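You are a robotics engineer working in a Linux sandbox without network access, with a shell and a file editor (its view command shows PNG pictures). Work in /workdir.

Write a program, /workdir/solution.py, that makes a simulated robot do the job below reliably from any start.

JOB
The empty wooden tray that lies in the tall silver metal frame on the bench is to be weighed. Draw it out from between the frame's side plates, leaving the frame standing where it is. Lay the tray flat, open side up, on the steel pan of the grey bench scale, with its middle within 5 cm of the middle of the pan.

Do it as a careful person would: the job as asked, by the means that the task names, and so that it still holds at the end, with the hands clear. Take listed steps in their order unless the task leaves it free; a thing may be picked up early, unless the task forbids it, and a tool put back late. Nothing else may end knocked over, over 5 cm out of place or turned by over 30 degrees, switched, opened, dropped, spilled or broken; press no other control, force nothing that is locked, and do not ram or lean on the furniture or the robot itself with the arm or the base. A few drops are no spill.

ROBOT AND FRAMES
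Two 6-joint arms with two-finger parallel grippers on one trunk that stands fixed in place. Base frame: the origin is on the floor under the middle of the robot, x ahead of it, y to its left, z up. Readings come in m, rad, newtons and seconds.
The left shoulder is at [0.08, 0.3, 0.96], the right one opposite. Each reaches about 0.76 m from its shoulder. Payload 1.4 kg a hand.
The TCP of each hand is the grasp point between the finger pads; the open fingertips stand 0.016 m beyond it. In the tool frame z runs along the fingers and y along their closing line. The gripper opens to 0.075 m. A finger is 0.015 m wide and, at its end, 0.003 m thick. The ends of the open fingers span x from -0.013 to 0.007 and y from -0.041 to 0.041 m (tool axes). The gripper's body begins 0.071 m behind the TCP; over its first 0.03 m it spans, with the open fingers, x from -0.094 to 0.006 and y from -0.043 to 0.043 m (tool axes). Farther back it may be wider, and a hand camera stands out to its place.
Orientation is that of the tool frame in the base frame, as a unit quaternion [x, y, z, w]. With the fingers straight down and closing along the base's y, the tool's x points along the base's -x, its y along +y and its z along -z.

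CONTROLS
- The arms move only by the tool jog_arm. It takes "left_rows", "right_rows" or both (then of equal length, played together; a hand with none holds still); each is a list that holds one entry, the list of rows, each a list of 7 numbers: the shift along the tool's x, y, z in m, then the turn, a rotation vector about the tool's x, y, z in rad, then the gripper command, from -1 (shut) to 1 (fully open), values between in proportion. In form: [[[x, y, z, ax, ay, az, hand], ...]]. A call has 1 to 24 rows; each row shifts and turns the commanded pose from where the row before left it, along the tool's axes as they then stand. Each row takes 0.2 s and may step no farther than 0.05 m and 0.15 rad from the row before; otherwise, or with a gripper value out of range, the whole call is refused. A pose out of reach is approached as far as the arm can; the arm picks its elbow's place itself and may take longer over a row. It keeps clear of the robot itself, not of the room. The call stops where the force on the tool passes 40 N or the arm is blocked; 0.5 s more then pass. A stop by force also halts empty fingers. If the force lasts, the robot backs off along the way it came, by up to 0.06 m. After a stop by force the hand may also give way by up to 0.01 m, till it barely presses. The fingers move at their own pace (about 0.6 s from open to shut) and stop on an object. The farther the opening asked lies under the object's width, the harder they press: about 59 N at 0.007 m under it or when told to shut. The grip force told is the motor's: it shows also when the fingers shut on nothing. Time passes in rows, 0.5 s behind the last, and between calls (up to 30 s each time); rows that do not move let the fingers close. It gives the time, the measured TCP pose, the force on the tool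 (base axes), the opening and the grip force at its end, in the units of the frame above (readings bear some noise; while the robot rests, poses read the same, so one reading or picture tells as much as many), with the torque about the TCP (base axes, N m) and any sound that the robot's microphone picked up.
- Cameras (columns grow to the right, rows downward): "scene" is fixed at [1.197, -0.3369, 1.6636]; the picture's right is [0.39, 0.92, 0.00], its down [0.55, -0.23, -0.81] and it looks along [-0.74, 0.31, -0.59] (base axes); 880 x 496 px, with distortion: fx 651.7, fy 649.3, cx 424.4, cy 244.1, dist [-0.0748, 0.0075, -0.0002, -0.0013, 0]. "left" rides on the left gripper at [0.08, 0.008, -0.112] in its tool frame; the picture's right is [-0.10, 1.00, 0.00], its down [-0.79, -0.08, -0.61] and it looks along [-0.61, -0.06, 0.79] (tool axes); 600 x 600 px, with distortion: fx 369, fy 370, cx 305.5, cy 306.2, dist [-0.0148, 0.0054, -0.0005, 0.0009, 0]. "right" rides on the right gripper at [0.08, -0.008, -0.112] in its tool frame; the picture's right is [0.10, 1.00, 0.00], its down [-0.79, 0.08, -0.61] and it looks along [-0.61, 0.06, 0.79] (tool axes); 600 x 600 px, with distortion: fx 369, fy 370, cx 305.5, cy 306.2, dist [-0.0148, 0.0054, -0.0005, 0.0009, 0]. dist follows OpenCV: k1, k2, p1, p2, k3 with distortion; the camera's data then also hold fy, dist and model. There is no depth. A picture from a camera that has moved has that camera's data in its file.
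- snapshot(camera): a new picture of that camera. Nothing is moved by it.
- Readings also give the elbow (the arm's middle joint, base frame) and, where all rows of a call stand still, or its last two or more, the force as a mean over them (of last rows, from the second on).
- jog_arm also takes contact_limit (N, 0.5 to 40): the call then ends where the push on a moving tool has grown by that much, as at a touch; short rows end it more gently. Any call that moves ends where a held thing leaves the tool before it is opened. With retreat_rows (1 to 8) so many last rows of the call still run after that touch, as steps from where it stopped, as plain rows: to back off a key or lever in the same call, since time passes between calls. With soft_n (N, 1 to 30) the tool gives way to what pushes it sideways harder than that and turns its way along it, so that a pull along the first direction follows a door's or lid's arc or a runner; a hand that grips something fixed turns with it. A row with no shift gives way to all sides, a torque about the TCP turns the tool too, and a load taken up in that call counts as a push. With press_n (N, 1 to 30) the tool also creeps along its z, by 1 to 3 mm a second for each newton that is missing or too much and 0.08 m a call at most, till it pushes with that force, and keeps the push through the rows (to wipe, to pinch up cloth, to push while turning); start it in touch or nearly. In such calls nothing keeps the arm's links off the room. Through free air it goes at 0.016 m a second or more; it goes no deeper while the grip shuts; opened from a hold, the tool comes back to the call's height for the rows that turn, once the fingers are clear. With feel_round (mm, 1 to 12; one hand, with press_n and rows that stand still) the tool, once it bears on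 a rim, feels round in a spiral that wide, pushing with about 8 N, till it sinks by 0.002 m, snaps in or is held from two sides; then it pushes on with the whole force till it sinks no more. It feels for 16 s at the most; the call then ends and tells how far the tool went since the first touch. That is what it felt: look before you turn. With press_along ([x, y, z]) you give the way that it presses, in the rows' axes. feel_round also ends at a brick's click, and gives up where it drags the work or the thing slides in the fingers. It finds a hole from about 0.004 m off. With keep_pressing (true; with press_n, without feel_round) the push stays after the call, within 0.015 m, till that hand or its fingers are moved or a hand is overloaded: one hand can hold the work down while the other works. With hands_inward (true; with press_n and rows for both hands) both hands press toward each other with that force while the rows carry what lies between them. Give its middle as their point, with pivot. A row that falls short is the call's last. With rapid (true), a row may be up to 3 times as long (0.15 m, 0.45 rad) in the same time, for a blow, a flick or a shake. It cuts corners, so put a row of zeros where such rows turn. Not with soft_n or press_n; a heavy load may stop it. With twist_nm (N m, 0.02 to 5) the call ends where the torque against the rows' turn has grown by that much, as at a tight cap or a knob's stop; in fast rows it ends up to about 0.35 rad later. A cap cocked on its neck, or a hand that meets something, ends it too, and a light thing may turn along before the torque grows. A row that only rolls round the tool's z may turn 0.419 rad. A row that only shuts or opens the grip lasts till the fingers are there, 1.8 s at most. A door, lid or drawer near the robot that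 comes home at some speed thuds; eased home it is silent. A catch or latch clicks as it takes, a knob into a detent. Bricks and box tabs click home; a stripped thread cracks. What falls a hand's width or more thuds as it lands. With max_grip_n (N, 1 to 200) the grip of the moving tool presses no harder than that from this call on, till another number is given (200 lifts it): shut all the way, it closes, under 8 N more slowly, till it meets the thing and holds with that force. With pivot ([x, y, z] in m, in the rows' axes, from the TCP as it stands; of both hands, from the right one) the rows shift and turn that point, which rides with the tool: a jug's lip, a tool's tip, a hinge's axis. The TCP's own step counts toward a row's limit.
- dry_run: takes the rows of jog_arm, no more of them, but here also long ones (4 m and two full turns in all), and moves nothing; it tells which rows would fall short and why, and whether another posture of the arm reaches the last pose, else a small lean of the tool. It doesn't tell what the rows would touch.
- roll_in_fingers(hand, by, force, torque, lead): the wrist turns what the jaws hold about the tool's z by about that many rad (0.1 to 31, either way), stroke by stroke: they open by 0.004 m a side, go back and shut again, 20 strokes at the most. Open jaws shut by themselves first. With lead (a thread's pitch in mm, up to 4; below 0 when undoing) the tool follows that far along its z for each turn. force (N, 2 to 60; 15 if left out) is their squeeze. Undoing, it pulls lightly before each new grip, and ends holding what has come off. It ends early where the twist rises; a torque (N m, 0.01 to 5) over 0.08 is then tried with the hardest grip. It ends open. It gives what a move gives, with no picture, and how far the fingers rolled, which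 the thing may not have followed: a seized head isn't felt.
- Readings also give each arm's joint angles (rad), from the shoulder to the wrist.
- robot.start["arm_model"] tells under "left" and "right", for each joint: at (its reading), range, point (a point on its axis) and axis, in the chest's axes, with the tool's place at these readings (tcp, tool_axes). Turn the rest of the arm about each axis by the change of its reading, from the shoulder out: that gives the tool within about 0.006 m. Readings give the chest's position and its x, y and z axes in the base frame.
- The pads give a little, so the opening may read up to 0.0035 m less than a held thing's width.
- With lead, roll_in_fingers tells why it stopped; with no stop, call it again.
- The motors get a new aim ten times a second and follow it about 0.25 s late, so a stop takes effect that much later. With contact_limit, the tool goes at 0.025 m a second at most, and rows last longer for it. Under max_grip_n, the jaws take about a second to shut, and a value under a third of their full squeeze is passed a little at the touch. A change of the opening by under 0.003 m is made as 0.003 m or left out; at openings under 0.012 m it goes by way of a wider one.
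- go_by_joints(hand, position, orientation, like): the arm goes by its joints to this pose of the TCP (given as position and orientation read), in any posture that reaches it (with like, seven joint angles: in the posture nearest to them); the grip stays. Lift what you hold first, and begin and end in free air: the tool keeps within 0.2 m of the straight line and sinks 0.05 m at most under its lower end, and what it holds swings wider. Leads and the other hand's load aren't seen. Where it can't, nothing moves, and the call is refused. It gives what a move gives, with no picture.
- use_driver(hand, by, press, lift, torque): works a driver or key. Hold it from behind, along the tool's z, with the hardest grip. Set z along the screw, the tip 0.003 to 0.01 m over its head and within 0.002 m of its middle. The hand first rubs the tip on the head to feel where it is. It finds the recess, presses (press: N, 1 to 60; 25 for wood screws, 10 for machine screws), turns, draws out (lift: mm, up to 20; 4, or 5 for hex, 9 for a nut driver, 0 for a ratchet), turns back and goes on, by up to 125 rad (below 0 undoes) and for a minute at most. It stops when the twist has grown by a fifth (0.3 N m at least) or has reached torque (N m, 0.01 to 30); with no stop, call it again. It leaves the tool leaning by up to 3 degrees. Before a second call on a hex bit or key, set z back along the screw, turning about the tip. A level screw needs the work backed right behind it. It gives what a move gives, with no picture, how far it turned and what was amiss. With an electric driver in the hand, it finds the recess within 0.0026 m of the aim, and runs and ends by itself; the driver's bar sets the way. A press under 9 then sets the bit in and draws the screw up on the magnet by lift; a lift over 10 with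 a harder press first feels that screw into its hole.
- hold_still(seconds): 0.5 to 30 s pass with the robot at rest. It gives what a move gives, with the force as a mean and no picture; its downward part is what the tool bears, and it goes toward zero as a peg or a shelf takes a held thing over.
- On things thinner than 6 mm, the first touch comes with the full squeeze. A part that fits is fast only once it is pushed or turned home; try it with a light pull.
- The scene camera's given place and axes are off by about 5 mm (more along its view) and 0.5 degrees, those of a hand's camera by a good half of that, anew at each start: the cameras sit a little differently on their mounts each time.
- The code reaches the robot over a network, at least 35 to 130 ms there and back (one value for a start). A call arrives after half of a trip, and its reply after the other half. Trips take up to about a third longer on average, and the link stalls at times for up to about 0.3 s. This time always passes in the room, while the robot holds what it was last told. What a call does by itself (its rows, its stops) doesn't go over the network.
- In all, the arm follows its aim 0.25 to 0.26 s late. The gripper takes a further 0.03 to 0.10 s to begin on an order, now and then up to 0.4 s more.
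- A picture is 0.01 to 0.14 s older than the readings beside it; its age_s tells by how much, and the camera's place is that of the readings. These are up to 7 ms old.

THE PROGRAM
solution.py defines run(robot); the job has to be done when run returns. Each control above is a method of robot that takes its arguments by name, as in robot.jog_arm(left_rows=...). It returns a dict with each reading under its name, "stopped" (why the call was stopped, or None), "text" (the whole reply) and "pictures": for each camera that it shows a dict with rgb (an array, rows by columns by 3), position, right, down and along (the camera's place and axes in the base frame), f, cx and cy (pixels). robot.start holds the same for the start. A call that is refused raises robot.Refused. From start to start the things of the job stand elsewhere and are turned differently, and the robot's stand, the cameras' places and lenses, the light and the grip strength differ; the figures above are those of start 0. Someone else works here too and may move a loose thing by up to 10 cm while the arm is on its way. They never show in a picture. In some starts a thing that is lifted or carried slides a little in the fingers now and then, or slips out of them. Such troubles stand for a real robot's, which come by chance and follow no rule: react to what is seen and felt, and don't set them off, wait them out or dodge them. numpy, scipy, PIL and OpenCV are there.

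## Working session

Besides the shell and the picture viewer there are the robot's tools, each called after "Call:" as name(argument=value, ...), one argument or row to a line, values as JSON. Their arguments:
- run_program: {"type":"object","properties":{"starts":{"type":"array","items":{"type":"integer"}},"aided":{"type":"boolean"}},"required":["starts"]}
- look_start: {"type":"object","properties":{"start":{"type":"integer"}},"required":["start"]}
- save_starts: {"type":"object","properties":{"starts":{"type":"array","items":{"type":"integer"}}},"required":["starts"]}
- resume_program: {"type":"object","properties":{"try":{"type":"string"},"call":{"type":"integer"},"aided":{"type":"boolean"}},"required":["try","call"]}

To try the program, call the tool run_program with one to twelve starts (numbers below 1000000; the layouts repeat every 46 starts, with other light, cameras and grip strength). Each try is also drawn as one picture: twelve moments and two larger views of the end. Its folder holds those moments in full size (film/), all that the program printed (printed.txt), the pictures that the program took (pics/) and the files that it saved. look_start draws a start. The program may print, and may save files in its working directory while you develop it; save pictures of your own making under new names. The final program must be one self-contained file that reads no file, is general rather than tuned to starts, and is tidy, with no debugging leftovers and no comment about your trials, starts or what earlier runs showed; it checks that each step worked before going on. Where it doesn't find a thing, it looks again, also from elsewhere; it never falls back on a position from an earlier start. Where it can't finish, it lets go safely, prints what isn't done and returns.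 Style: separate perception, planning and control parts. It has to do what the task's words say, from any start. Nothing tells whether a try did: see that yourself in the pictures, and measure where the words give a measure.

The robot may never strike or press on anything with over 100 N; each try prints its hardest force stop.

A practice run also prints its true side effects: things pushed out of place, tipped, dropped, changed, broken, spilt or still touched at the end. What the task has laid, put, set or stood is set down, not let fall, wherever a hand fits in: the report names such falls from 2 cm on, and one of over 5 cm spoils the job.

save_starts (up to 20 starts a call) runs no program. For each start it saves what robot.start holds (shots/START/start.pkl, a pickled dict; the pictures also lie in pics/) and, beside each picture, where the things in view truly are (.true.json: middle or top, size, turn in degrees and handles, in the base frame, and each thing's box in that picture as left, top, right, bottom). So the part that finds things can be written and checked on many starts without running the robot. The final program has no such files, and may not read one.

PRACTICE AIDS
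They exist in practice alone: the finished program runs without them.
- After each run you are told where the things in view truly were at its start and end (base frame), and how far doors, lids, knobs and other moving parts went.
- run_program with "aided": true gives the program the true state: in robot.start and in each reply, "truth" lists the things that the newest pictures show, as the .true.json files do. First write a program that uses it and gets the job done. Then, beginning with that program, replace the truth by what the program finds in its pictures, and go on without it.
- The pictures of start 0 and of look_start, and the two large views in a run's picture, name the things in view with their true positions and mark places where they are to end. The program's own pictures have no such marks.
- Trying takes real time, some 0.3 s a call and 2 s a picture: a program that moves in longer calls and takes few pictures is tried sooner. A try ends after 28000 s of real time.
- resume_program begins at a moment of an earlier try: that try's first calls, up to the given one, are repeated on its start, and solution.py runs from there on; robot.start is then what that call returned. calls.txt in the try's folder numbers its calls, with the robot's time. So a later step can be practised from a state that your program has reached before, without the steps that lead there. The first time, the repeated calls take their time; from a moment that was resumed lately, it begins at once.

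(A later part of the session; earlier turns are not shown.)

```bash
cd /workdir/dev; cat parts/a_*.py parts/b_*.py
```

```text
"""Draw the empty tray out of the metal frame and lay it on the pan of the bench scale.

Parts: geometry (poses and the shapes of the things), perception (model edges fitted to the
pictures), planning (arm kinematics, clearances, choice of grasp), control (one class for each
hand) and the job, which puts them together and checks each step.
"""
import collections
import itertools

import cv2
import numpy as np
from scipy.spatial import ConvexHull
from scipy.spatial.transform import Rotation

# ======================================================================================
# Geometry
# ======================================================================================

BENCH_TOP = 0.88
TRAY_HALF = np.array([0.125, 0.073, 0.0135])
TRAY_WALL = 0.005
LEDGE_HEIGHT = 0.004           # the frame's ledges hold the tray this far over the bench
FRAME_HALF = np.array([0.066, 0.082])
FRAME_HEIGHT = 0.33
PAN_HALF = np.array([0.143, 0.123])
PAN_HEIGHT = 0.105
FINGERS_DOWN = np.diag([-1.0, 1.0, -1.0])


def turn(vector):
    """Rotation matrix of a rotation vector."""
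    return cv2.Rodrigues(np.asarray(vector, float))[0]


def turn_vector(matrix):
    return Rotation.from_matrix(matrix).as_rotvec()


def pose(position=(0, 0, 0), rotation=None):
    matrix = np.eye(4)
    matrix[:3, 3] = position
    if rotation is not None:
        matrix[:3, :3] = rotation
    return matrix


def flat_pose(x, y, z, yaw):
    return pose((x, y, z), turn((0, 0, yaw)))


def inverse(matrix):
    return pose(-matrix[:3, :3].T @ matrix[:3, 3], matrix[:3, :3].T)


def apply(matrix, points):
    return np.asarray(points, float) @ matrix[:3, :3].T + matrix[:3, 3]


def shifted(matrix, shift):
    return pose(matrix[:3, 3] + shift, matrix[:3, :3])


def yaw_of(matrix):
    return float(np.arctan2(matrix[1, 0], matrix[0, 0]))


def levelled(place, height):
    return flat_pose(place[0, 3], place[1, 3], height, yaw_of(place))


def gap_between(first, second):
    """Distance and angle between two poses."""
    return (float(np.linalg.norm(second[:3, 3] - first[:3, 3])),
            float(np.linalg.norm(turn_vector(second[:3, :3] @ first[:3, :3].T))))


def blend(first, second, part):
    """The pose that lies this part of the straight way from one pose to another."""
    swing = turn_vector(second[:3, :3] @ first[:3, :3].T)
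    return pose(first[:3, 3] + part * (second[:3, 3] - first[:3, 3]), turn(part * swing) @ first[:3, :3])


class Bias:
    """What the readings of a tool's pose are off by: nothing, until it has been seen."""

    def __init__(self):
        self.forget()

    def forget(self):
        self.offset, self.twist, self.known = np.zeros(3), np.eye(3), False

    def learn(self, read, seen):
        self.offset, self.twist, self.known = seen[:3, 3] - read[:3, 3], seen[:3, :3] @ read[:3, :3].T, True

    def true_pose(self, read):
        return pose(read[:3, 3] + self.offset, self.twist @ read[:3, :3])

    def read_poses(self, tools):
        reads = np.array(tools)
        reads[:, :3, :3], reads[:, :3, 3] = self.twist.T @ reads[:, :3, :3], reads[:, :3, 3] - self.offset
        return reads


class Solid:
    """A convex body, known by its faces and its edges."""

    def __init__(self, corners):
        self.corners = np.asarray(corners, float)
        self.planes = np.unique(ConvexHull(self.corners).equations.round(7), axis=0)
        self.edges = list(self._edges())

    def _edges(self):
        """Each edge as its two ends and the normals of the two faces that meet in it."""
        on_face = np.abs(self.corners @ self.planes[:, :3].T + self.planes[:, 3]) < 1e-5
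        for i, j in itertools.combinations(range(len(self.corners)), 2):
            faces = np.flatnonzero(on_face[i] & on_face[j])
            if len(faces) == 2:
                yield self.corners[i], self.corners[j], self.planes[faces[0], :3], self.planes[faces[1], :3]

    def distance(self, points):
        """How far points lie outside (a lower bound near the edges); below 0 inside."""
        return (points @ self.planes[:, :3].T + self.planes[:, 3]).max(axis=-1)

    def hides(self, eye, points, grown):
        """Which points lie behind this body, grown by a margin, as seen from the eye."""
        at_eye = self.planes[:, :3] @ eye + self.planes[:, 3] - grown
        rate = (points - eye) @ self.planes[:, :3].T
        crossing = -at_eye / np.where(np.abs(rate) < 1e-12, 1e-12, rate)
        enters = np.where(rate <= -1e-12, crossing, 0.0).max(axis=1)
        leaves = np.where(rate > -1e-12, crossing, 1.0).min(axis=1)
        return np.maximum(enters, 0.0) < np.minimum(leaves, 1.0)


def box(xs, ys, zs):
    return Solid(list(itertools.product(xs, ys, zs)))


def column(middle, radius, zs):
    return Solid([(middle[0] + radius * np.cos(angle), middle[1] + radius * np.sin(angle), z)
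                  for angle in np.arange(12) * np.pi / 6 for z in zs])


def tray_solids():
    """Walls and ribbed floor, about the tray's middle, x along its length."""
    a, b, h = TRAY_HALF
    solids = [box((-a, a), (-b, b), (-h, -0.004))]
    for s in (1, -1):
        solids.append(box((-a, a), (s * b, s * (b - TRAY_WALL)), (-h, h)))
        solids.append(box((s * a, s * (a - TRAY_WALL)), (-b, b), (-h, h)))
    return solids


def frame_solids():
    """Head, side plates and their tapered flanges, about the middle of the foot, x along the slot."""
    a, b = FRAME_HALF
    solids = [box((-0.032, 0.032), (-0.046, 0.046), (0.277, FRAME_HEIGHT))]
    for s in (1, -1):
        solids.append(box((-0.04, 0.04), (s * 0.061, s * b), (0.275, FRAME_HEIGHT)))
        solids.append(box((-a, a), (s * (b - 0.005), s * b), (0.0, 0.273)))
        for e in (1, -1):
            outline = ((b, 0.03), (b - 0.005, 0.03), (b - 0.046, 0.273), (b, 0.273))
            solids.append(Solid([(e * x, s * y, z) for x in (a - 0.004, a) for y, z in outline]))
    return solids


def scale_solids():
    """Pan, housing, display and its round post, about the middle of the pan's top, x toward the post."""
    a, b = PAN_HALF
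    profile = ((-0.231, -0.09), (-0.231, -0.066), (-0.147, -0.016), (0.15, -0.016), (0.15, -0.09))
    return [box((-a, a), (-b, b), (-0.009, 0.0)),
            Solid([(x, y, z) for x, z in profile for y in (-0.12, 0.12)]),
            box((0.156, 0.186), (-0.088, 0.088), (0.159, 0.251)),
            column((0.172, 0.0), 0.014, (-0.09, 0.159))]


def gripper_solids(opening):
    """Body and flared fingers in the tool frame."""
    solids = [box((-0.094, 0.006), (-0.043, 0.043), (-0.16, -0.071))]
    for s in (1, -1):
        sections = (((-0.008, 0.007), 0.003, 0.016), ((-0.019, 0.008), 0.006, 0.0), ((-0.052, 0.011), 0.022, -0.05))
        solids.append(Solid([(x, s * (opening / 2 + y), z) for xs, thick, z in sections
                             for x in xs for y in (0, thick)]))
        solids.append(box((-0.088, 0.011), (s * opening / 2, s * (opening / 2 + 0.023)), (-0.072, -0.052)))
    return solids


TRAY, FRAME, SCALE = tray_solids(), frame_solids(), scale_solids()
SCALE_SCREEN = box((0.153, 0.156), (-0.076, 0.076), (0.172, 0.242))
TRAY_BLOCK = box(*[(-h, h) for h in TRAY_HALF])
FRAME_BLOCK = box(*[(-h, h) for h in FRAME_HALF], (0.0, FRAME_HEIGHT))


# ======================================================================================
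# Perception
# ======================================================================================

WOOD_OUTLINE, RIM_CREASE, ANY_EDGE = 0, 1, 2
MOVED = 0.02                   # a thing that is seen this far from its place has been moved

# A fitted place, the share of its marks that lie on an edge, and how many more do so than by chance.
Found = collections.namedtuple("Found", "place share evidence")
# Where the things are: poses in the base frame, None for what has not been found.
Layout = collections.namedtuple("Layout", "frame scale tray")


def strongest(fits):
    return max(fits, key=lambda found: found.evidence)


class Picture:
    """A picture without its lens distortion, with maps of brightness and of wood colour."""

    def __init__(self, data, correction=np.eye(4)):
        self.focal = np.array([data["f"], data.get("fy", data["f"])], float)
        self.centre = np.array([data["cx"], data["cy"]], float)
        lens = np.array([[self.focal[0], 0, self.centre[0]], [0, self.focal[1], self.centre[1]], [0, 0, 1]])
        rgb = np.asarray(data["rgb"], np.float32)
        self.height, self.width = rgb.shape[:2]
        maps = cv2.initUndistortRectifyMap(lens, np.asarray(data.get("dist", np.zeros(5)), float), None, lens,
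                                           (self.width, self.height), cv2.CV_32FC1)
        rgb = cv2.GaussianBlur(cv2.remap(rgb, *maps, cv2.INTER_LINEAR, borderMode=cv2.BORDER_REPLICATE), (0, 0), 0.8)
        self.pose = correction @ pose(data["position"], Rotation.from_matrix(
            np.array([data["right"], data["down"], data["along"]], float).T).as_matrix())
        self.rgb = self._balanced(rgb)
        self.light = np.log(self.rgb.mean(axis=2) + 12.0)
        self.wood = self._wood_colour(self.rgb)

    @staticmethod
    def _balanced(rgb):
        """The picture with its grey surfaces made neutral and of middle brightness."""
        some = rgb[::4, ::4].reshape(-1, 3) + 1.0
        level = some.mean(axis=1)
        some = some[(level > np.percentile(level, 35)) & (level < 235)]
        warmth = np.log(some[:, 0] / some[:, 2])
        grey = np.median(some[warmth < np.percentile(warmth, 20) + 0.2], axis=0)
        return (rgb * (115.0 / grey)).astype(np.float32)

    @staticmethod
    def _wood_colour(rgb):
        """0 to 1: orange-brown, as against grey, yellow tape and red or orange paint."""
        red, green, blue = np.log(rgb + 4.0).transpose(2, 0, 1)
        warmth = red - blue
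        hue = (red - green) / np.maximum(warmth, 0.3)
        return (np.clip((warmth - 0.18) / 0.42, 0, 1) * np.clip((hue - 0.14) / 0.1, 0, 1)
                * np.clip((0.72 - hue) / 0.1, 0, 1)).astype(np.float32)

    def project(self, points):
        """Pixels of points given in the camera's axes."""
        return points[..., :2] / np.maximum(points[..., 2:], 0.02) * self.focal + self.centre

    def shows(self, pixels, border=4):
        return ((pixels[..., 0] > border) & (pixels[..., 0] < self.width - 1 - border)
                & (pixels[..., 1] > border) & (pixels[..., 1] < self.height - 1 - border))

    def edge_maps(self, kind, slack):
        """For 16 directions, 0 to 1: a step up that way within about `slack` pixels."""
        source, full = (self.wood, 0.1) if kind == WOOD_OUTLINE else (self.light, 0.035)
        source = cv2.GaussianBlur(source, (0, 0), 0.8)
        gx, gy = (cv2.Sobel(source, cv2.CV_32F, *order) / 8 for order in ((1, 0), (0, 1)))
        disc = cv2.getStructuringElement(cv2.MORPH_ELLIPSE, (2 * slack + 1, 2 * slack + 1))
        maps = []
        for angle in np.arange(16) * np.pi / 8:
            c, s = float(np.cos(angle)), float(np.sin(angle))
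            step = gx * c + gy * s
            step = np.abs(step) if kind == ANY_EDGE else step
            step = np.clip((step - 1.8 * np.abs(gy * c - gx * s)) / full, 0, 1)
            maps.append(cv2.GaussianBlur(cv2.dilate(step, disc), (0, 0), 0.3 + 0.6 * slack))
        maps = np.array(maps)
        return maps - 0.5 * maps.mean(axis=0)


def lookup(image, pixels):
    flat = pixels.reshape(len(pixels), -1, 2).astype(np.float32)
    return cv2.remap(image, flat[..., 0], flat[..., 1], cv2.INTER_LINEAR,
                     borderMode=cv2.BORDER_REPLICATE).reshape(pixels.shape[:-1])


class Marks:
    """Points on a thing's edges: place, edge direction, the way to the bright or wooden side, kind."""

    def __init__(self, lines, spacing):
        rows = [np.r_[a + t * (b - a), (b - a) / np.linalg.norm(b - a), inward, kind]
                for a, b, inward, kind in lines
                for n in [max(2, int(round(np.linalg.norm(b - a) / spacing)))]
                for t in (np.arange(n) + 0.5) / n]
        self.table = np.array(rows).reshape(-1, 10)

    points = property(lambda self: self.table[:, :3])
    kinds = property(lambda self: self.table[:, 9].astype(int))

    def keep(self, chosen):
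        self.table = self.table[chosen]
        return self

    def in_picture(self, picture, seen_as):
        """Pixels and unit normals (to the bright or wooden side) for a pose in the camera's axes."""
        here, along, inward = (picture.project(apply(seen_as, self.points + 1e-3 * step))
                               for step in (0.0, self.table[:, 3:6], self.table[:, 6:9]))
        normal = (along - here)[:, ::-1] * (1, -1)
        normal /= np.linalg.norm(normal, axis=1, keepdims=True) + 1e-12
        return here, normal * np.where((normal * (inward - here)).sum(axis=1) < 0, -1, 1)[:, None]


def worth(pixels, normals, kinds):
    """What each mark counts for: metal edges that fall together in the picture share their evidence."""
    if ANY_EDGE not in kinds:
        return np.ones(len(kinds))
    apart = pixels[:, None] - pixels
    across = (apart * normals).sum(axis=2) ** 2
    along = (apart ** 2).sum(axis=2) - across
    return 2 / (np.exp(-across / 8 - along / 128) * (normals @ normals.T) ** 8).sum(axis=1).clip(1)


def hidden(solids, place, eye, points, grown):
    """Which points (base frame) the solids of a thing at this place hide from the eye."""
    back = inverse(place)
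    eye, points = apply(back, eye), apply(back, points)
    return np.any([solid.hides(eye, points, grown) for solid in solids], axis=0)


def tray_lines(eye):
    """The tray's outline and the creases beside its bright rim, for an eye given in its own axes."""
    lines, up = [], np.array([0, 0, 1.0])
    for a, b, one, two in TRAY_BLOCK.edges:
        facing = [normal @ (eye - a) > 0 for normal in (one, two)]
        if facing[0] != facing[1]:
            lines.append((a, b, -(one + two), WOOD_OUTLINE))
        elif facing[0] and max(one[2], two[2]) > 0.5:
            lines.append((a, b, up - one - two, RIM_CREASE))
    for a, b, one, two in box(*[(-h, h) for h in TRAY_HALF - (TRAY_WALL, TRAY_WALL, 0)]).edges:
        outward = one + two - up
        if max(one[2], two[2]) > 0.5 and eye[2] > a[2] and outward @ (eye - a) < -0.02:
            lines.append((a, b, outward, RIM_CREASE))
    return lines


def solid_lines(solids, eye, outline_only=False):
    """The longer edges of solids that are turned toward the eye."""
    return [(a, b, -(one + two), ANY_EDGE) for solid in solids for a, b, one, two in solid.edges
            for facing in [int(one @ (eye - a) > 0) + int(two @ (eye - a) > 0)]
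            if np.linalg.norm(b - a) > 0.025 and (facing == 1 or facing == 2 and not outline_only)]


def scale_lines(eye):
    return solid_lines(SCALE[:3], eye) + solid_lines([SCALE[3], SCALE_SCREEN], eye, outline_only=True)


class Model:
    """What a thing should look like from a given place."""

    def __init__(self, solids, lines, spacing, kind, spread):
        self.solids, self.lines, self.spacing, self.kind, self.spread = solids, lines, spacing, kind, spread
< truncated lines 353-397 >
...offsets[2:-2]
    kinds = kinds[:, None]
    strength = np.where(kinds == WOOD_OUTLINE, np.maximum(wood, 0) / 0.12,
                        np.where(kinds == RIM_CREASE, np.maximum(light, 0), np.abs(light)) / 0.05)
    peak = np.zeros_like(strength, bool)
    peak[:, 1:-1] = (strength[:, 1:-1] >= strength[:, :-2]) & (strength[:, 1:-1] > strength[:, 2:])
    best = (np.minimum(strength, 1.3) * peak * np.exp(-0.5 * (offsets / (0.8 * reach)) ** 2)).argmax(axis=1)
    best = np.clip(best, 1, len(offsets) - 2)
    left, middle, right = (strength[np.arange(len(best)), best + k] for k in (-1, 0, 1))
    refine = np.clip(0.5 * (left - right) / np.minimum(left - 2 * middle + right, -1e-6), -0.5, 0.5)
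    clear = np.clip((middle - 0.2) / 0.6, 0, 1) * peak[np.arange(len(best)), best]
    return offsets[best] + 0.5 * refine, clear


def change_to(other, place, pivot):
    """The shift and the turn, in a pivot's axes, that bring a thing from one place to another."""
    step = inverse(pivot) @ other @ inverse(place) @ pivot
    return np.r_[step[:3, 3], turn_vector(step[:3, :3])]


def fit(picture, model, place, spread, others, start=None, pivot=None, reaches=(8, 5, 3, 3, 2)):
    """Move a thing till its edges lie on those of the picture.

    `place` is where it is expected, `spread` how sure that is (shifts in m and turns in rad, in
    the axes of the pose `pivot`), `start` where to begin. `others` gives, for a place of the
    thing, what may hide it.
    """
    pivot = place if pivot is None else pivot
    to_camera, own = inverse(picture.pose), inverse(pivot) @ place

    def moved(change):
        return pivot @ pose(change[:3], turn(change[3:])) @ own

    change = np.zeros(6) if start is None else change_to(start, place, pivot)
    stiffness = np.diag(1.0 / np.asarray(spread, float) ** 2)
    for reach in reaches:
        now = moved(change)
        marks = model.marks(now, picture.pose, others(now))
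        pixels, normals = marks.in_picture(picture, to_camera @ now)
        inside = picture.shows(pixels) & (apply(to_camera @ now, marks.points)[:, 2] > 0.03)
        if inside.sum() < 12:
            return Found(now, 0.0, 0.0)
        marks, pixels, normals = marks.keep(inside), pixels[inside], normals[inside]
        offsets, clear = find_steps(picture, pixels, normals, marks.kinds, reach)
        goals, counts = (pixels * normals).sum(axis=1) + offsets, worth(pixels, normals, marks.kinds)

        def misses(trial):
            return (picture.project(apply(to_camera @ moved(trial), marks.points)) * normals).sum(axis=1) - goals

        slopes = np.array([(misses(change + 1e-5 * unit) - misses(change)) / 1e-5 for unit in np.eye(6)]).T
        for _ in range(5):
            miss = misses(change)
            weights = counts * clear / (1 + (miss / (0.4 * reach)) ** 2) ** 2 / 2.0 ** 2
            change = change - np.linalg.solve(slopes.T @ (slopes * weights[:, None]) + stiffness,
                                              slopes.T @ (weights * miss) + stiffness @ change)
    pixels, normals = marks.in_picture(picture, to_camera @ moved(change))
    agreed = []
    for aside in (0, -11, -7, 7, 11):
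        offsets, clear = find_steps(picture, pixels + aside * normals, normals, marks.kinds, 2)
        agreed.append(clear * (np.abs(offsets) < 1.3))
    beyond_chance = agreed[0] - np.mean(agreed[1:], axis=0)
    return Found(moved(change), float(np.average(agreed[0], weights=counts)), float(counts @ beyond_chance))


def search_flat(picture, model, height, xs, ys, yaws, others, count):
    """The best few separate places for a thing standing level, by a sweep over a grid."""
    to_camera, maps = inverse(picture.pose), picture.edge_maps(model.kind, 2)
    scores = np.zeros((len(xs), len(ys), len(yaws)))
    patches = [np.array_split(np.arange(len(axis)), max(1, int(np.ptp(axis) / 0.25))) for axis in (xs, ys)]
    for rows, columns, k in itertools.product(*patches, range(len(yaws))):
        place = flat_pose(xs[rows].mean(), ys[columns].mean(), height, yaws[k])
        marks = model.main_marks(place, picture.pose, others, 2.0)
        trials = np.tile(place, (len(rows) * len(columns), 1, 1))
        trials[:, :2, 3] = list(itertools.product(xs[rows], ys[columns]))
        patch = edge_scores(picture, maps, marks, to_camera @ place, to_camera @ trials)
        scores[rows[0]:rows[-1] + 1, columns[0]:columns[-1] + 1, k] = patch.reshape(len(rows), len(columns))
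    places = []
    for _ in range(count):
        i, j, k = np.unravel_index(scores.argmax(), scores.shape)
        places.append(flat_pose(xs[i], ys[j], height, yaws[k]))
        scores[np.ix_(np.abs(xs - xs[i]) < 0.02, np.abs(ys - ys[j]) < 0.02, np.abs(yaws - yaws[k]) < 0.2)] = -np.inf
    return places


def fit_flat(picture, model, place, others, start=None):
    return fit(picture, model, place, model.spread, lambda _: others, start, reaches=(6, 4, 3, 2))


def locate_flat(picture, model, middle, extent, others, count=6):
    """The best fit of a level thing within an extent (x, y, yaw) either side of a pose."""
    x, y, height = middle[:3, 3]
    xs, ys, yaws = (centre + step * np.arange(-round(size / step), round(size / step) + 1) for centre, size, step
                    in zip((x, y, yaw_of(middle)), extent, (0.01, 0.01, np.radians(5))))
    best = strongest(fit_flat(picture, model, place, others)
                     for place in search_flat(picture, model, height, xs, ys, yaws, others, count))
    scatter = np.minimum(model.spread, np.repeat((0.008, 0.04), 3))
    for change in np.random.default_rng(0).normal(size=(14, 6)) * scatter:
        start = best.place @ pose(change[:3], turn(change[3:]))
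        best = strongest([best, fit_flat(picture, model, levelled(start, height), others, start)])
    return best


def locate_near(picture, model, place, spread, pivot, others, tries=5):
    """The best fit, free in all six ways, of a thing that is expected near a place; arguments as for `fit`."""
    random, spread = np.random.default_rng(0), np.asarray(spread, float)
    to_camera, own = inverse(picture.pose), inverse(pivot) @ place
    all_maps = {slack: picture.edge_maps(model.kind, slack) for slack in (7, 3)}

    def places(changes):
        steps = np.tile(np.eye(4), (len(changes), 1, 1))
        steps[:, :3, :3], steps[:, :3, 3] = Rotation.from_rotvec(changes[:, 3:]).as_matrix(), changes[:, :3]
        return pivot @ steps @ own

    def ranked(changes, slack, near):
        marks = model.main_marks(near, picture.pose, others(near), 1.5)
        scores = edge_scores(picture, all_maps[slack], marks, to_camera @ near, to_camera @ places(changes))
        return changes[np.argsort(0.5 * ((changes / spread) ** 2).sum(axis=1) - scores)]

    def merit(found):
        return found.evidence * found.share - 0.5 * ((change_to(found.place, place, pivot) / spread) ** 2).sum()

    starts = [np.zeros(6)]
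    for change in ranked(random.normal(size=(6000, 6)) * spread * 1.2, 7, place)[:tries]:
        for scatter, slack in ((0.4, 7), (0.25, 3), (0.12, 3)):
            nearby = np.r_[[change], change + random.normal(size=(700, 6)) * spread * scatter]
            change = ranked(nearby, slack, places(change[None])[0])[0]
        starts.append(change)
    best = max((fit(picture, model, place, spread, others, start, pivot) for start in places(np.array(starts))), key=merit)
    for start in places(change_to(best.place, place, pivot) + random.normal(size=(tries, 6)) * spread * 0.25):
        best = max(best, fit(picture, model, place, spread, others, start, pivot), key=merit)
    return best


def wood_cover(picture, place, others, border=-0.014):
    """How much of what shows of a tray's top at this place, grown by a border, has the colour of wood."""
    xs, ys = (np.linspace(-1, 1, count) * (half + border) for half, count in zip(TRAY_HALF, (12, 7)))
    points = apply(place, list(itertools.product(xs, ys, [0.008])))
    pixels = picture.project(apply(inverse(picture.pose), points))
    seen = picture.shows(pixels)
    for solids, where, margin in others:
        seen &= ~hidden(solids, where, picture.pose[:3, 3], points, margin)
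    return float(lookup(picture.wood, pixels[seen]).mean()) if seen.sum() > 5 else np.nan


def sight_tray(picture, place, spread, pivot, fixed, attached=()):
    """The tray's pose, in any attitude, or None if it doesn't show near the expected place.

    Of the things that may hide it, the attached ones are taken to be as far off their places as it is.
    """
    def others(trial):
        return fixed + [(solids, trial @ inverse(place) @ where, margin) for solids, where, margin in attached]

    found = locate_near(picture, TRAY_MODEL, place, spread, pivot, others)
    print("   sight", round(found.share, 2), round(found.evidence), found.place[:3, 3].round(3), np.degrees(turn_vector(found.place[:3, :3] @ place[:3, :3].T)).round(1), ((found.place - place)[:3, 3] * 1e3).round(1))  # DEBUG
    sure = found.share > 0.55 and found.evidence > 50 or found.share > 0.75 and found.evidence > 20
    return found.place if sure else None


class Watch:
    """Keeps track of the frame, the scale and the tray in pictures that show the bench."""

    STANDING = {"frame": (FRAME_MODEL, BENCH_TOP), "scale": (SCALE_MODEL, BENCH_TOP + PAN_HEIGHT)}

    def __init__(self):
        self.places = {}

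    @property
    def layout(self):
        """The places as last seen; a tray in the slot tells the frame's line better than its own edges."""
        frame, scale = (levelled(self.places[name], height) if name in self.places else None
                        for name, (_, height) in self.STANDING.items())
        tray = self.places.get("tray")
        if frame is not None and tray is not None and abs(tray[:3, 0] @ frame[:3, 0]) > 0.95:
            along, aside, _ = apply(inverse(tray), frame[:3, 3])
            if abs(along) < 0.13 and abs(aside) < 0.025:
                frame = levelled(tray @ pose((along, 0, 0)), BENCH_TOP)
        if frame is not None and frame[0, 0] < 0:
            frame = frame @ flat_pose(0, 0, 0, np.pi)
        return Layout(frame, scale, tray)

    def survey(self, picture, others, names=Layout._fields):
        """Search the bench for the named things; gives the names of those that don't show."""
        missing = []
        for name in names:
            place = self._find(name, picture, others, widely=True)
            if place is None:
                missing.append(name)
            else:
                self.places[name] = place
        return missing

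    def has_moved(self, name, picture, others):
        """Whether a thing now shows beside its known place, which is then given up for the new one."""
        place = self._find(name, picture, others, widely=False)
        print("   ", name, "moved by", None if place is None else ((place - self.places[name])[:3, 3] * 1e3).round(1))  # DEBUG
        moved = place is not None and gap_between(place, self.places[name])[0] > MOVED
        if moved:
            self.places[name] = place
        return moved

    def righted(self, picture, others, missing):
        """A hand camera's picture, its pose put right by the standing thing of sure place that shows best in it."""
        evidence, correction = 30, np.eye(4)
        for name, (model, _) in self.STANDING.items():
            if name not in missing:
                hiding = others + self.in_front_of(name)
                found = locate_near(picture, model, self.places[name], np.repeat((0.008, 0.05), 3), picture.pose,
                                    lambda _: hiding, tries=12)
                print("   righted by", name, round(found.share, 2), round(found.evidence), np.round(gap_between(found.place, self.places[name]), 3))  # DEBUG
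                if found.share > 0.42 and found.evidence > evidence:
                    evidence, correction = found.evidence, self.places[name] @ inverse(found.place)
        picture.pose = correction @ picture.pose
        return picture

    def in_front_of(self, name):
        """The other known things, as they may hide the named one."""
        shapes = {"frame": FRAME if name == "tray" else [FRAME_BLOCK], "scale": SCALE}
        return [(solids, self.places[other], 0.002) for other, solids in shapes.items()
                if other != name and other in self.places]

    def _find(self, name, picture, others, widely):
        others = others + self.in_front_of(name)
        return self._find_tray(picture, others) if name == "tray" else self._find_standing(name, picture, others, widely)

    def _find_standing(self, name, picture, others, widely):
        """The frame or the scale: where it last stood, near there, or anywhere on the bench."""
        (model, height), fits = self.STANDING[name], []
        if name in self.places:
            last = levelled(self.places[name], height)
            same = fit_flat(picture, model, last, others)
            near = locate_flat(picture, model, last, (0.12, 0.12, 0.35), others, 4)
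            found = same if same.evidence > 0.75 * near.evidence else near
            if found.share > 0.42 and found.evidence > 22:
                fits.append(found)
        for swing in (0.7, np.pi) if widely else ():
            found = locate_flat(picture, model, pose((0.62, 0.05, height)), (0.33, 0.65, swing), others, 8)
            if found.share > 0.42 and found.evidence > 35:
                fits.append(found)
            if fits:
                break
        return strongest(fits).place if fits else None

    def _find_tray(self, picture, others):
        """The tray lying level in the frame, on the pan, or on the bench near where it was last."""
        searches = {"frame": (LEDGE_HEIGHT, (0.12, 0.03, 0.17)), "scale": (PAN_HEIGHT, (0.12, 0.12, np.pi / 2)),
                    "tray": (0.0, (0.15, 0.15, np.pi / 2))}
        fits = []
        for name, (support, extent) in searches.items():
            if name in self.places:
                height = BENCH_TOP + support + TRAY_HALF[2]
                found = locate_flat(picture, TRAY_MODEL, levelled(self.places[name], height), extent, others, 4)
                print("   tray fit", found.place[:3, 3].round(3), round(found.share, 2), round(found.evidence), round(wood_cover(picture, found.place, others), 2))  # DEBUG
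                if found.share > 0.4 and found.evidence > 30 and wood_cover(picture, found.place, others) > 0.4:
                    fits.append(found._replace(place=levelled(found.place, height)))
        if not fits:
            return None
        place = max(fits, key=lambda found: found.share).place
        if "frame" in self.places:
            along, aside, _ = apply(inverse(self.places["frame"]), place[:3, 3])
            if abs(along) < FRAME_HALF[0] + TRAY_HALF[0] / 2 and abs(aside) < 0.03:
                return levelled(place, BENCH_TOP + LEDGE_HEIGHT + TRAY_HALF[2])
        return place
```

```bash
cd /workdir/dev; sed -n 155,215p parts/b_perc.py
```

```text
    return solid_lines(SCALE[:3], eye) + solid_lines([SCALE[3], SCALE_SCREEN], eye, outline_only=True)


class Model:
    """What a thing should look like from a given place."""

    def __init__(self, solids, lines, spacing, kind, spread):
        self.solids, self.lines, self.spacing, self.kind, self.spread = solids, lines, spacing, kind, spread

    def marks(self, place, camera, others=(), coarseness=1.0):
        """The marks in view; others are (solids, place, margin) of things that may hide them."""
        eye = camera[:3, 3]
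        marks = Marks(self.lines(apply(inverse(place), eye)), self.spacing * coarseness)
        points = apply(place, marks.points)
        covered = hidden(self.solids, place, eye, points, -0.0004)
        for solids, where, margin in others:
            covered |= hidden(solids, where, eye, points, margin)
        return marks.keep(~covered)

    def main_marks(self, place, camera, others, coarseness):
        """Fewer marks, of the model's own kind only, for a search."""
        marks = self.marks(place, camera, others, coarseness)
        return marks.keep(marks.kinds == self.kind)


LEVEL_SPREAD = (0.03, 0.03, 0.003, 0.008, 0.008, 0.15)
TRAY_MODEL = Model(TRAY, tray_lines, 0.005, WOOD_OUTLINE, LEVEL_SPREAD)
FRAME_MODEL = Model(FRAME, lambda eye: solid_lines(FRAME, eye), 0.012, ANY_EDGE, LEVEL_SPREAD)
SCALE_MODEL = Model(SCALE, scale_lines, 0.012, ANY_EDGE, (0.03, 0.03, 0.004, 0.008, 0.02, 0.15))


def edge_scores(picture, maps, marks, seen_as, trials):
    """Sum of the edge evidence at the marks for each of many poses near `seen_as` (camera axes)."""
    middles, normals = marks.in_picture(picture, seen_as)
    weights = worth(middles, normals, marks.kinds)
    direction = np.round(np.arctan2(normals[:, 1], normals[:, 0]) / (np.pi / 8)).astype(int) % 16
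    trials = trials.astype(np.float32)
    points = marks.points.astype(np.float32) @ trials[:, :3, :3].transpose(0, 2, 1) + trials[:, None, :3, 3]
    pixels = picture.project(points)
    inside = picture.shows(pixels, 2)
    column, row = (np.where(inside, pixels[..., k] + 0.5, 0).astype(np.int32) for k in (0, 1))
    return (maps[direction, row, column] * inside) @ weights


def find_steps(picture, pixels, normals, kinds, reach):
    """For each mark, how far along its normal the likeliest step lies, and how clear that is (0 to 1)."""
    offsets = np.arange(-reach - 1, reach + 1.01, 0.5)
    tangents = normals[:, ::-1] * (1, -1)
    grid = (pixels[:, None, None] + offsets[None, :, None, None] * normals[:, None, None]
            + np.array([-2.0, 0.0, 2.0])[None, None, :, None] * tangents[:, None, None])
    light, wood = (lookup(image, grid).mean(axis=2) for image in (picture.light, picture.wood))
    light, wood = ((profile[:, 4:] - profile[:, :-4]) / 2 for profile in (light, wood))
    offsets = offsets[2:-2]
    kinds = kinds[:, None]
    strength = np.where(kinds == WOOD_OUTLINE, np.maximum(wood, 0) / 0.12,
                        np.where(kinds == RIM_CREASE, np.maximum(light, 0), np.abs(light)) / 0.05)
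    peak = np.zeros_like(strength, bool)
    peak[:, 1:-1] = (strength[:, 1:-1] >= strength[:, :-2]) & (strength[:, 1:-1] > strength[:, 2:])
    best = (np.minimum(strength, 1.3) * peak * np.exp(-0.5 * (offsets / (0.8 * reach)) ** 2)).argmax(axis=1)
    best = np.clip(best, 1, len(offsets) - 2)
    left, middle, right = (strength[np.arange(len(best)), best + k] for k in (-1, 0, 1))
```

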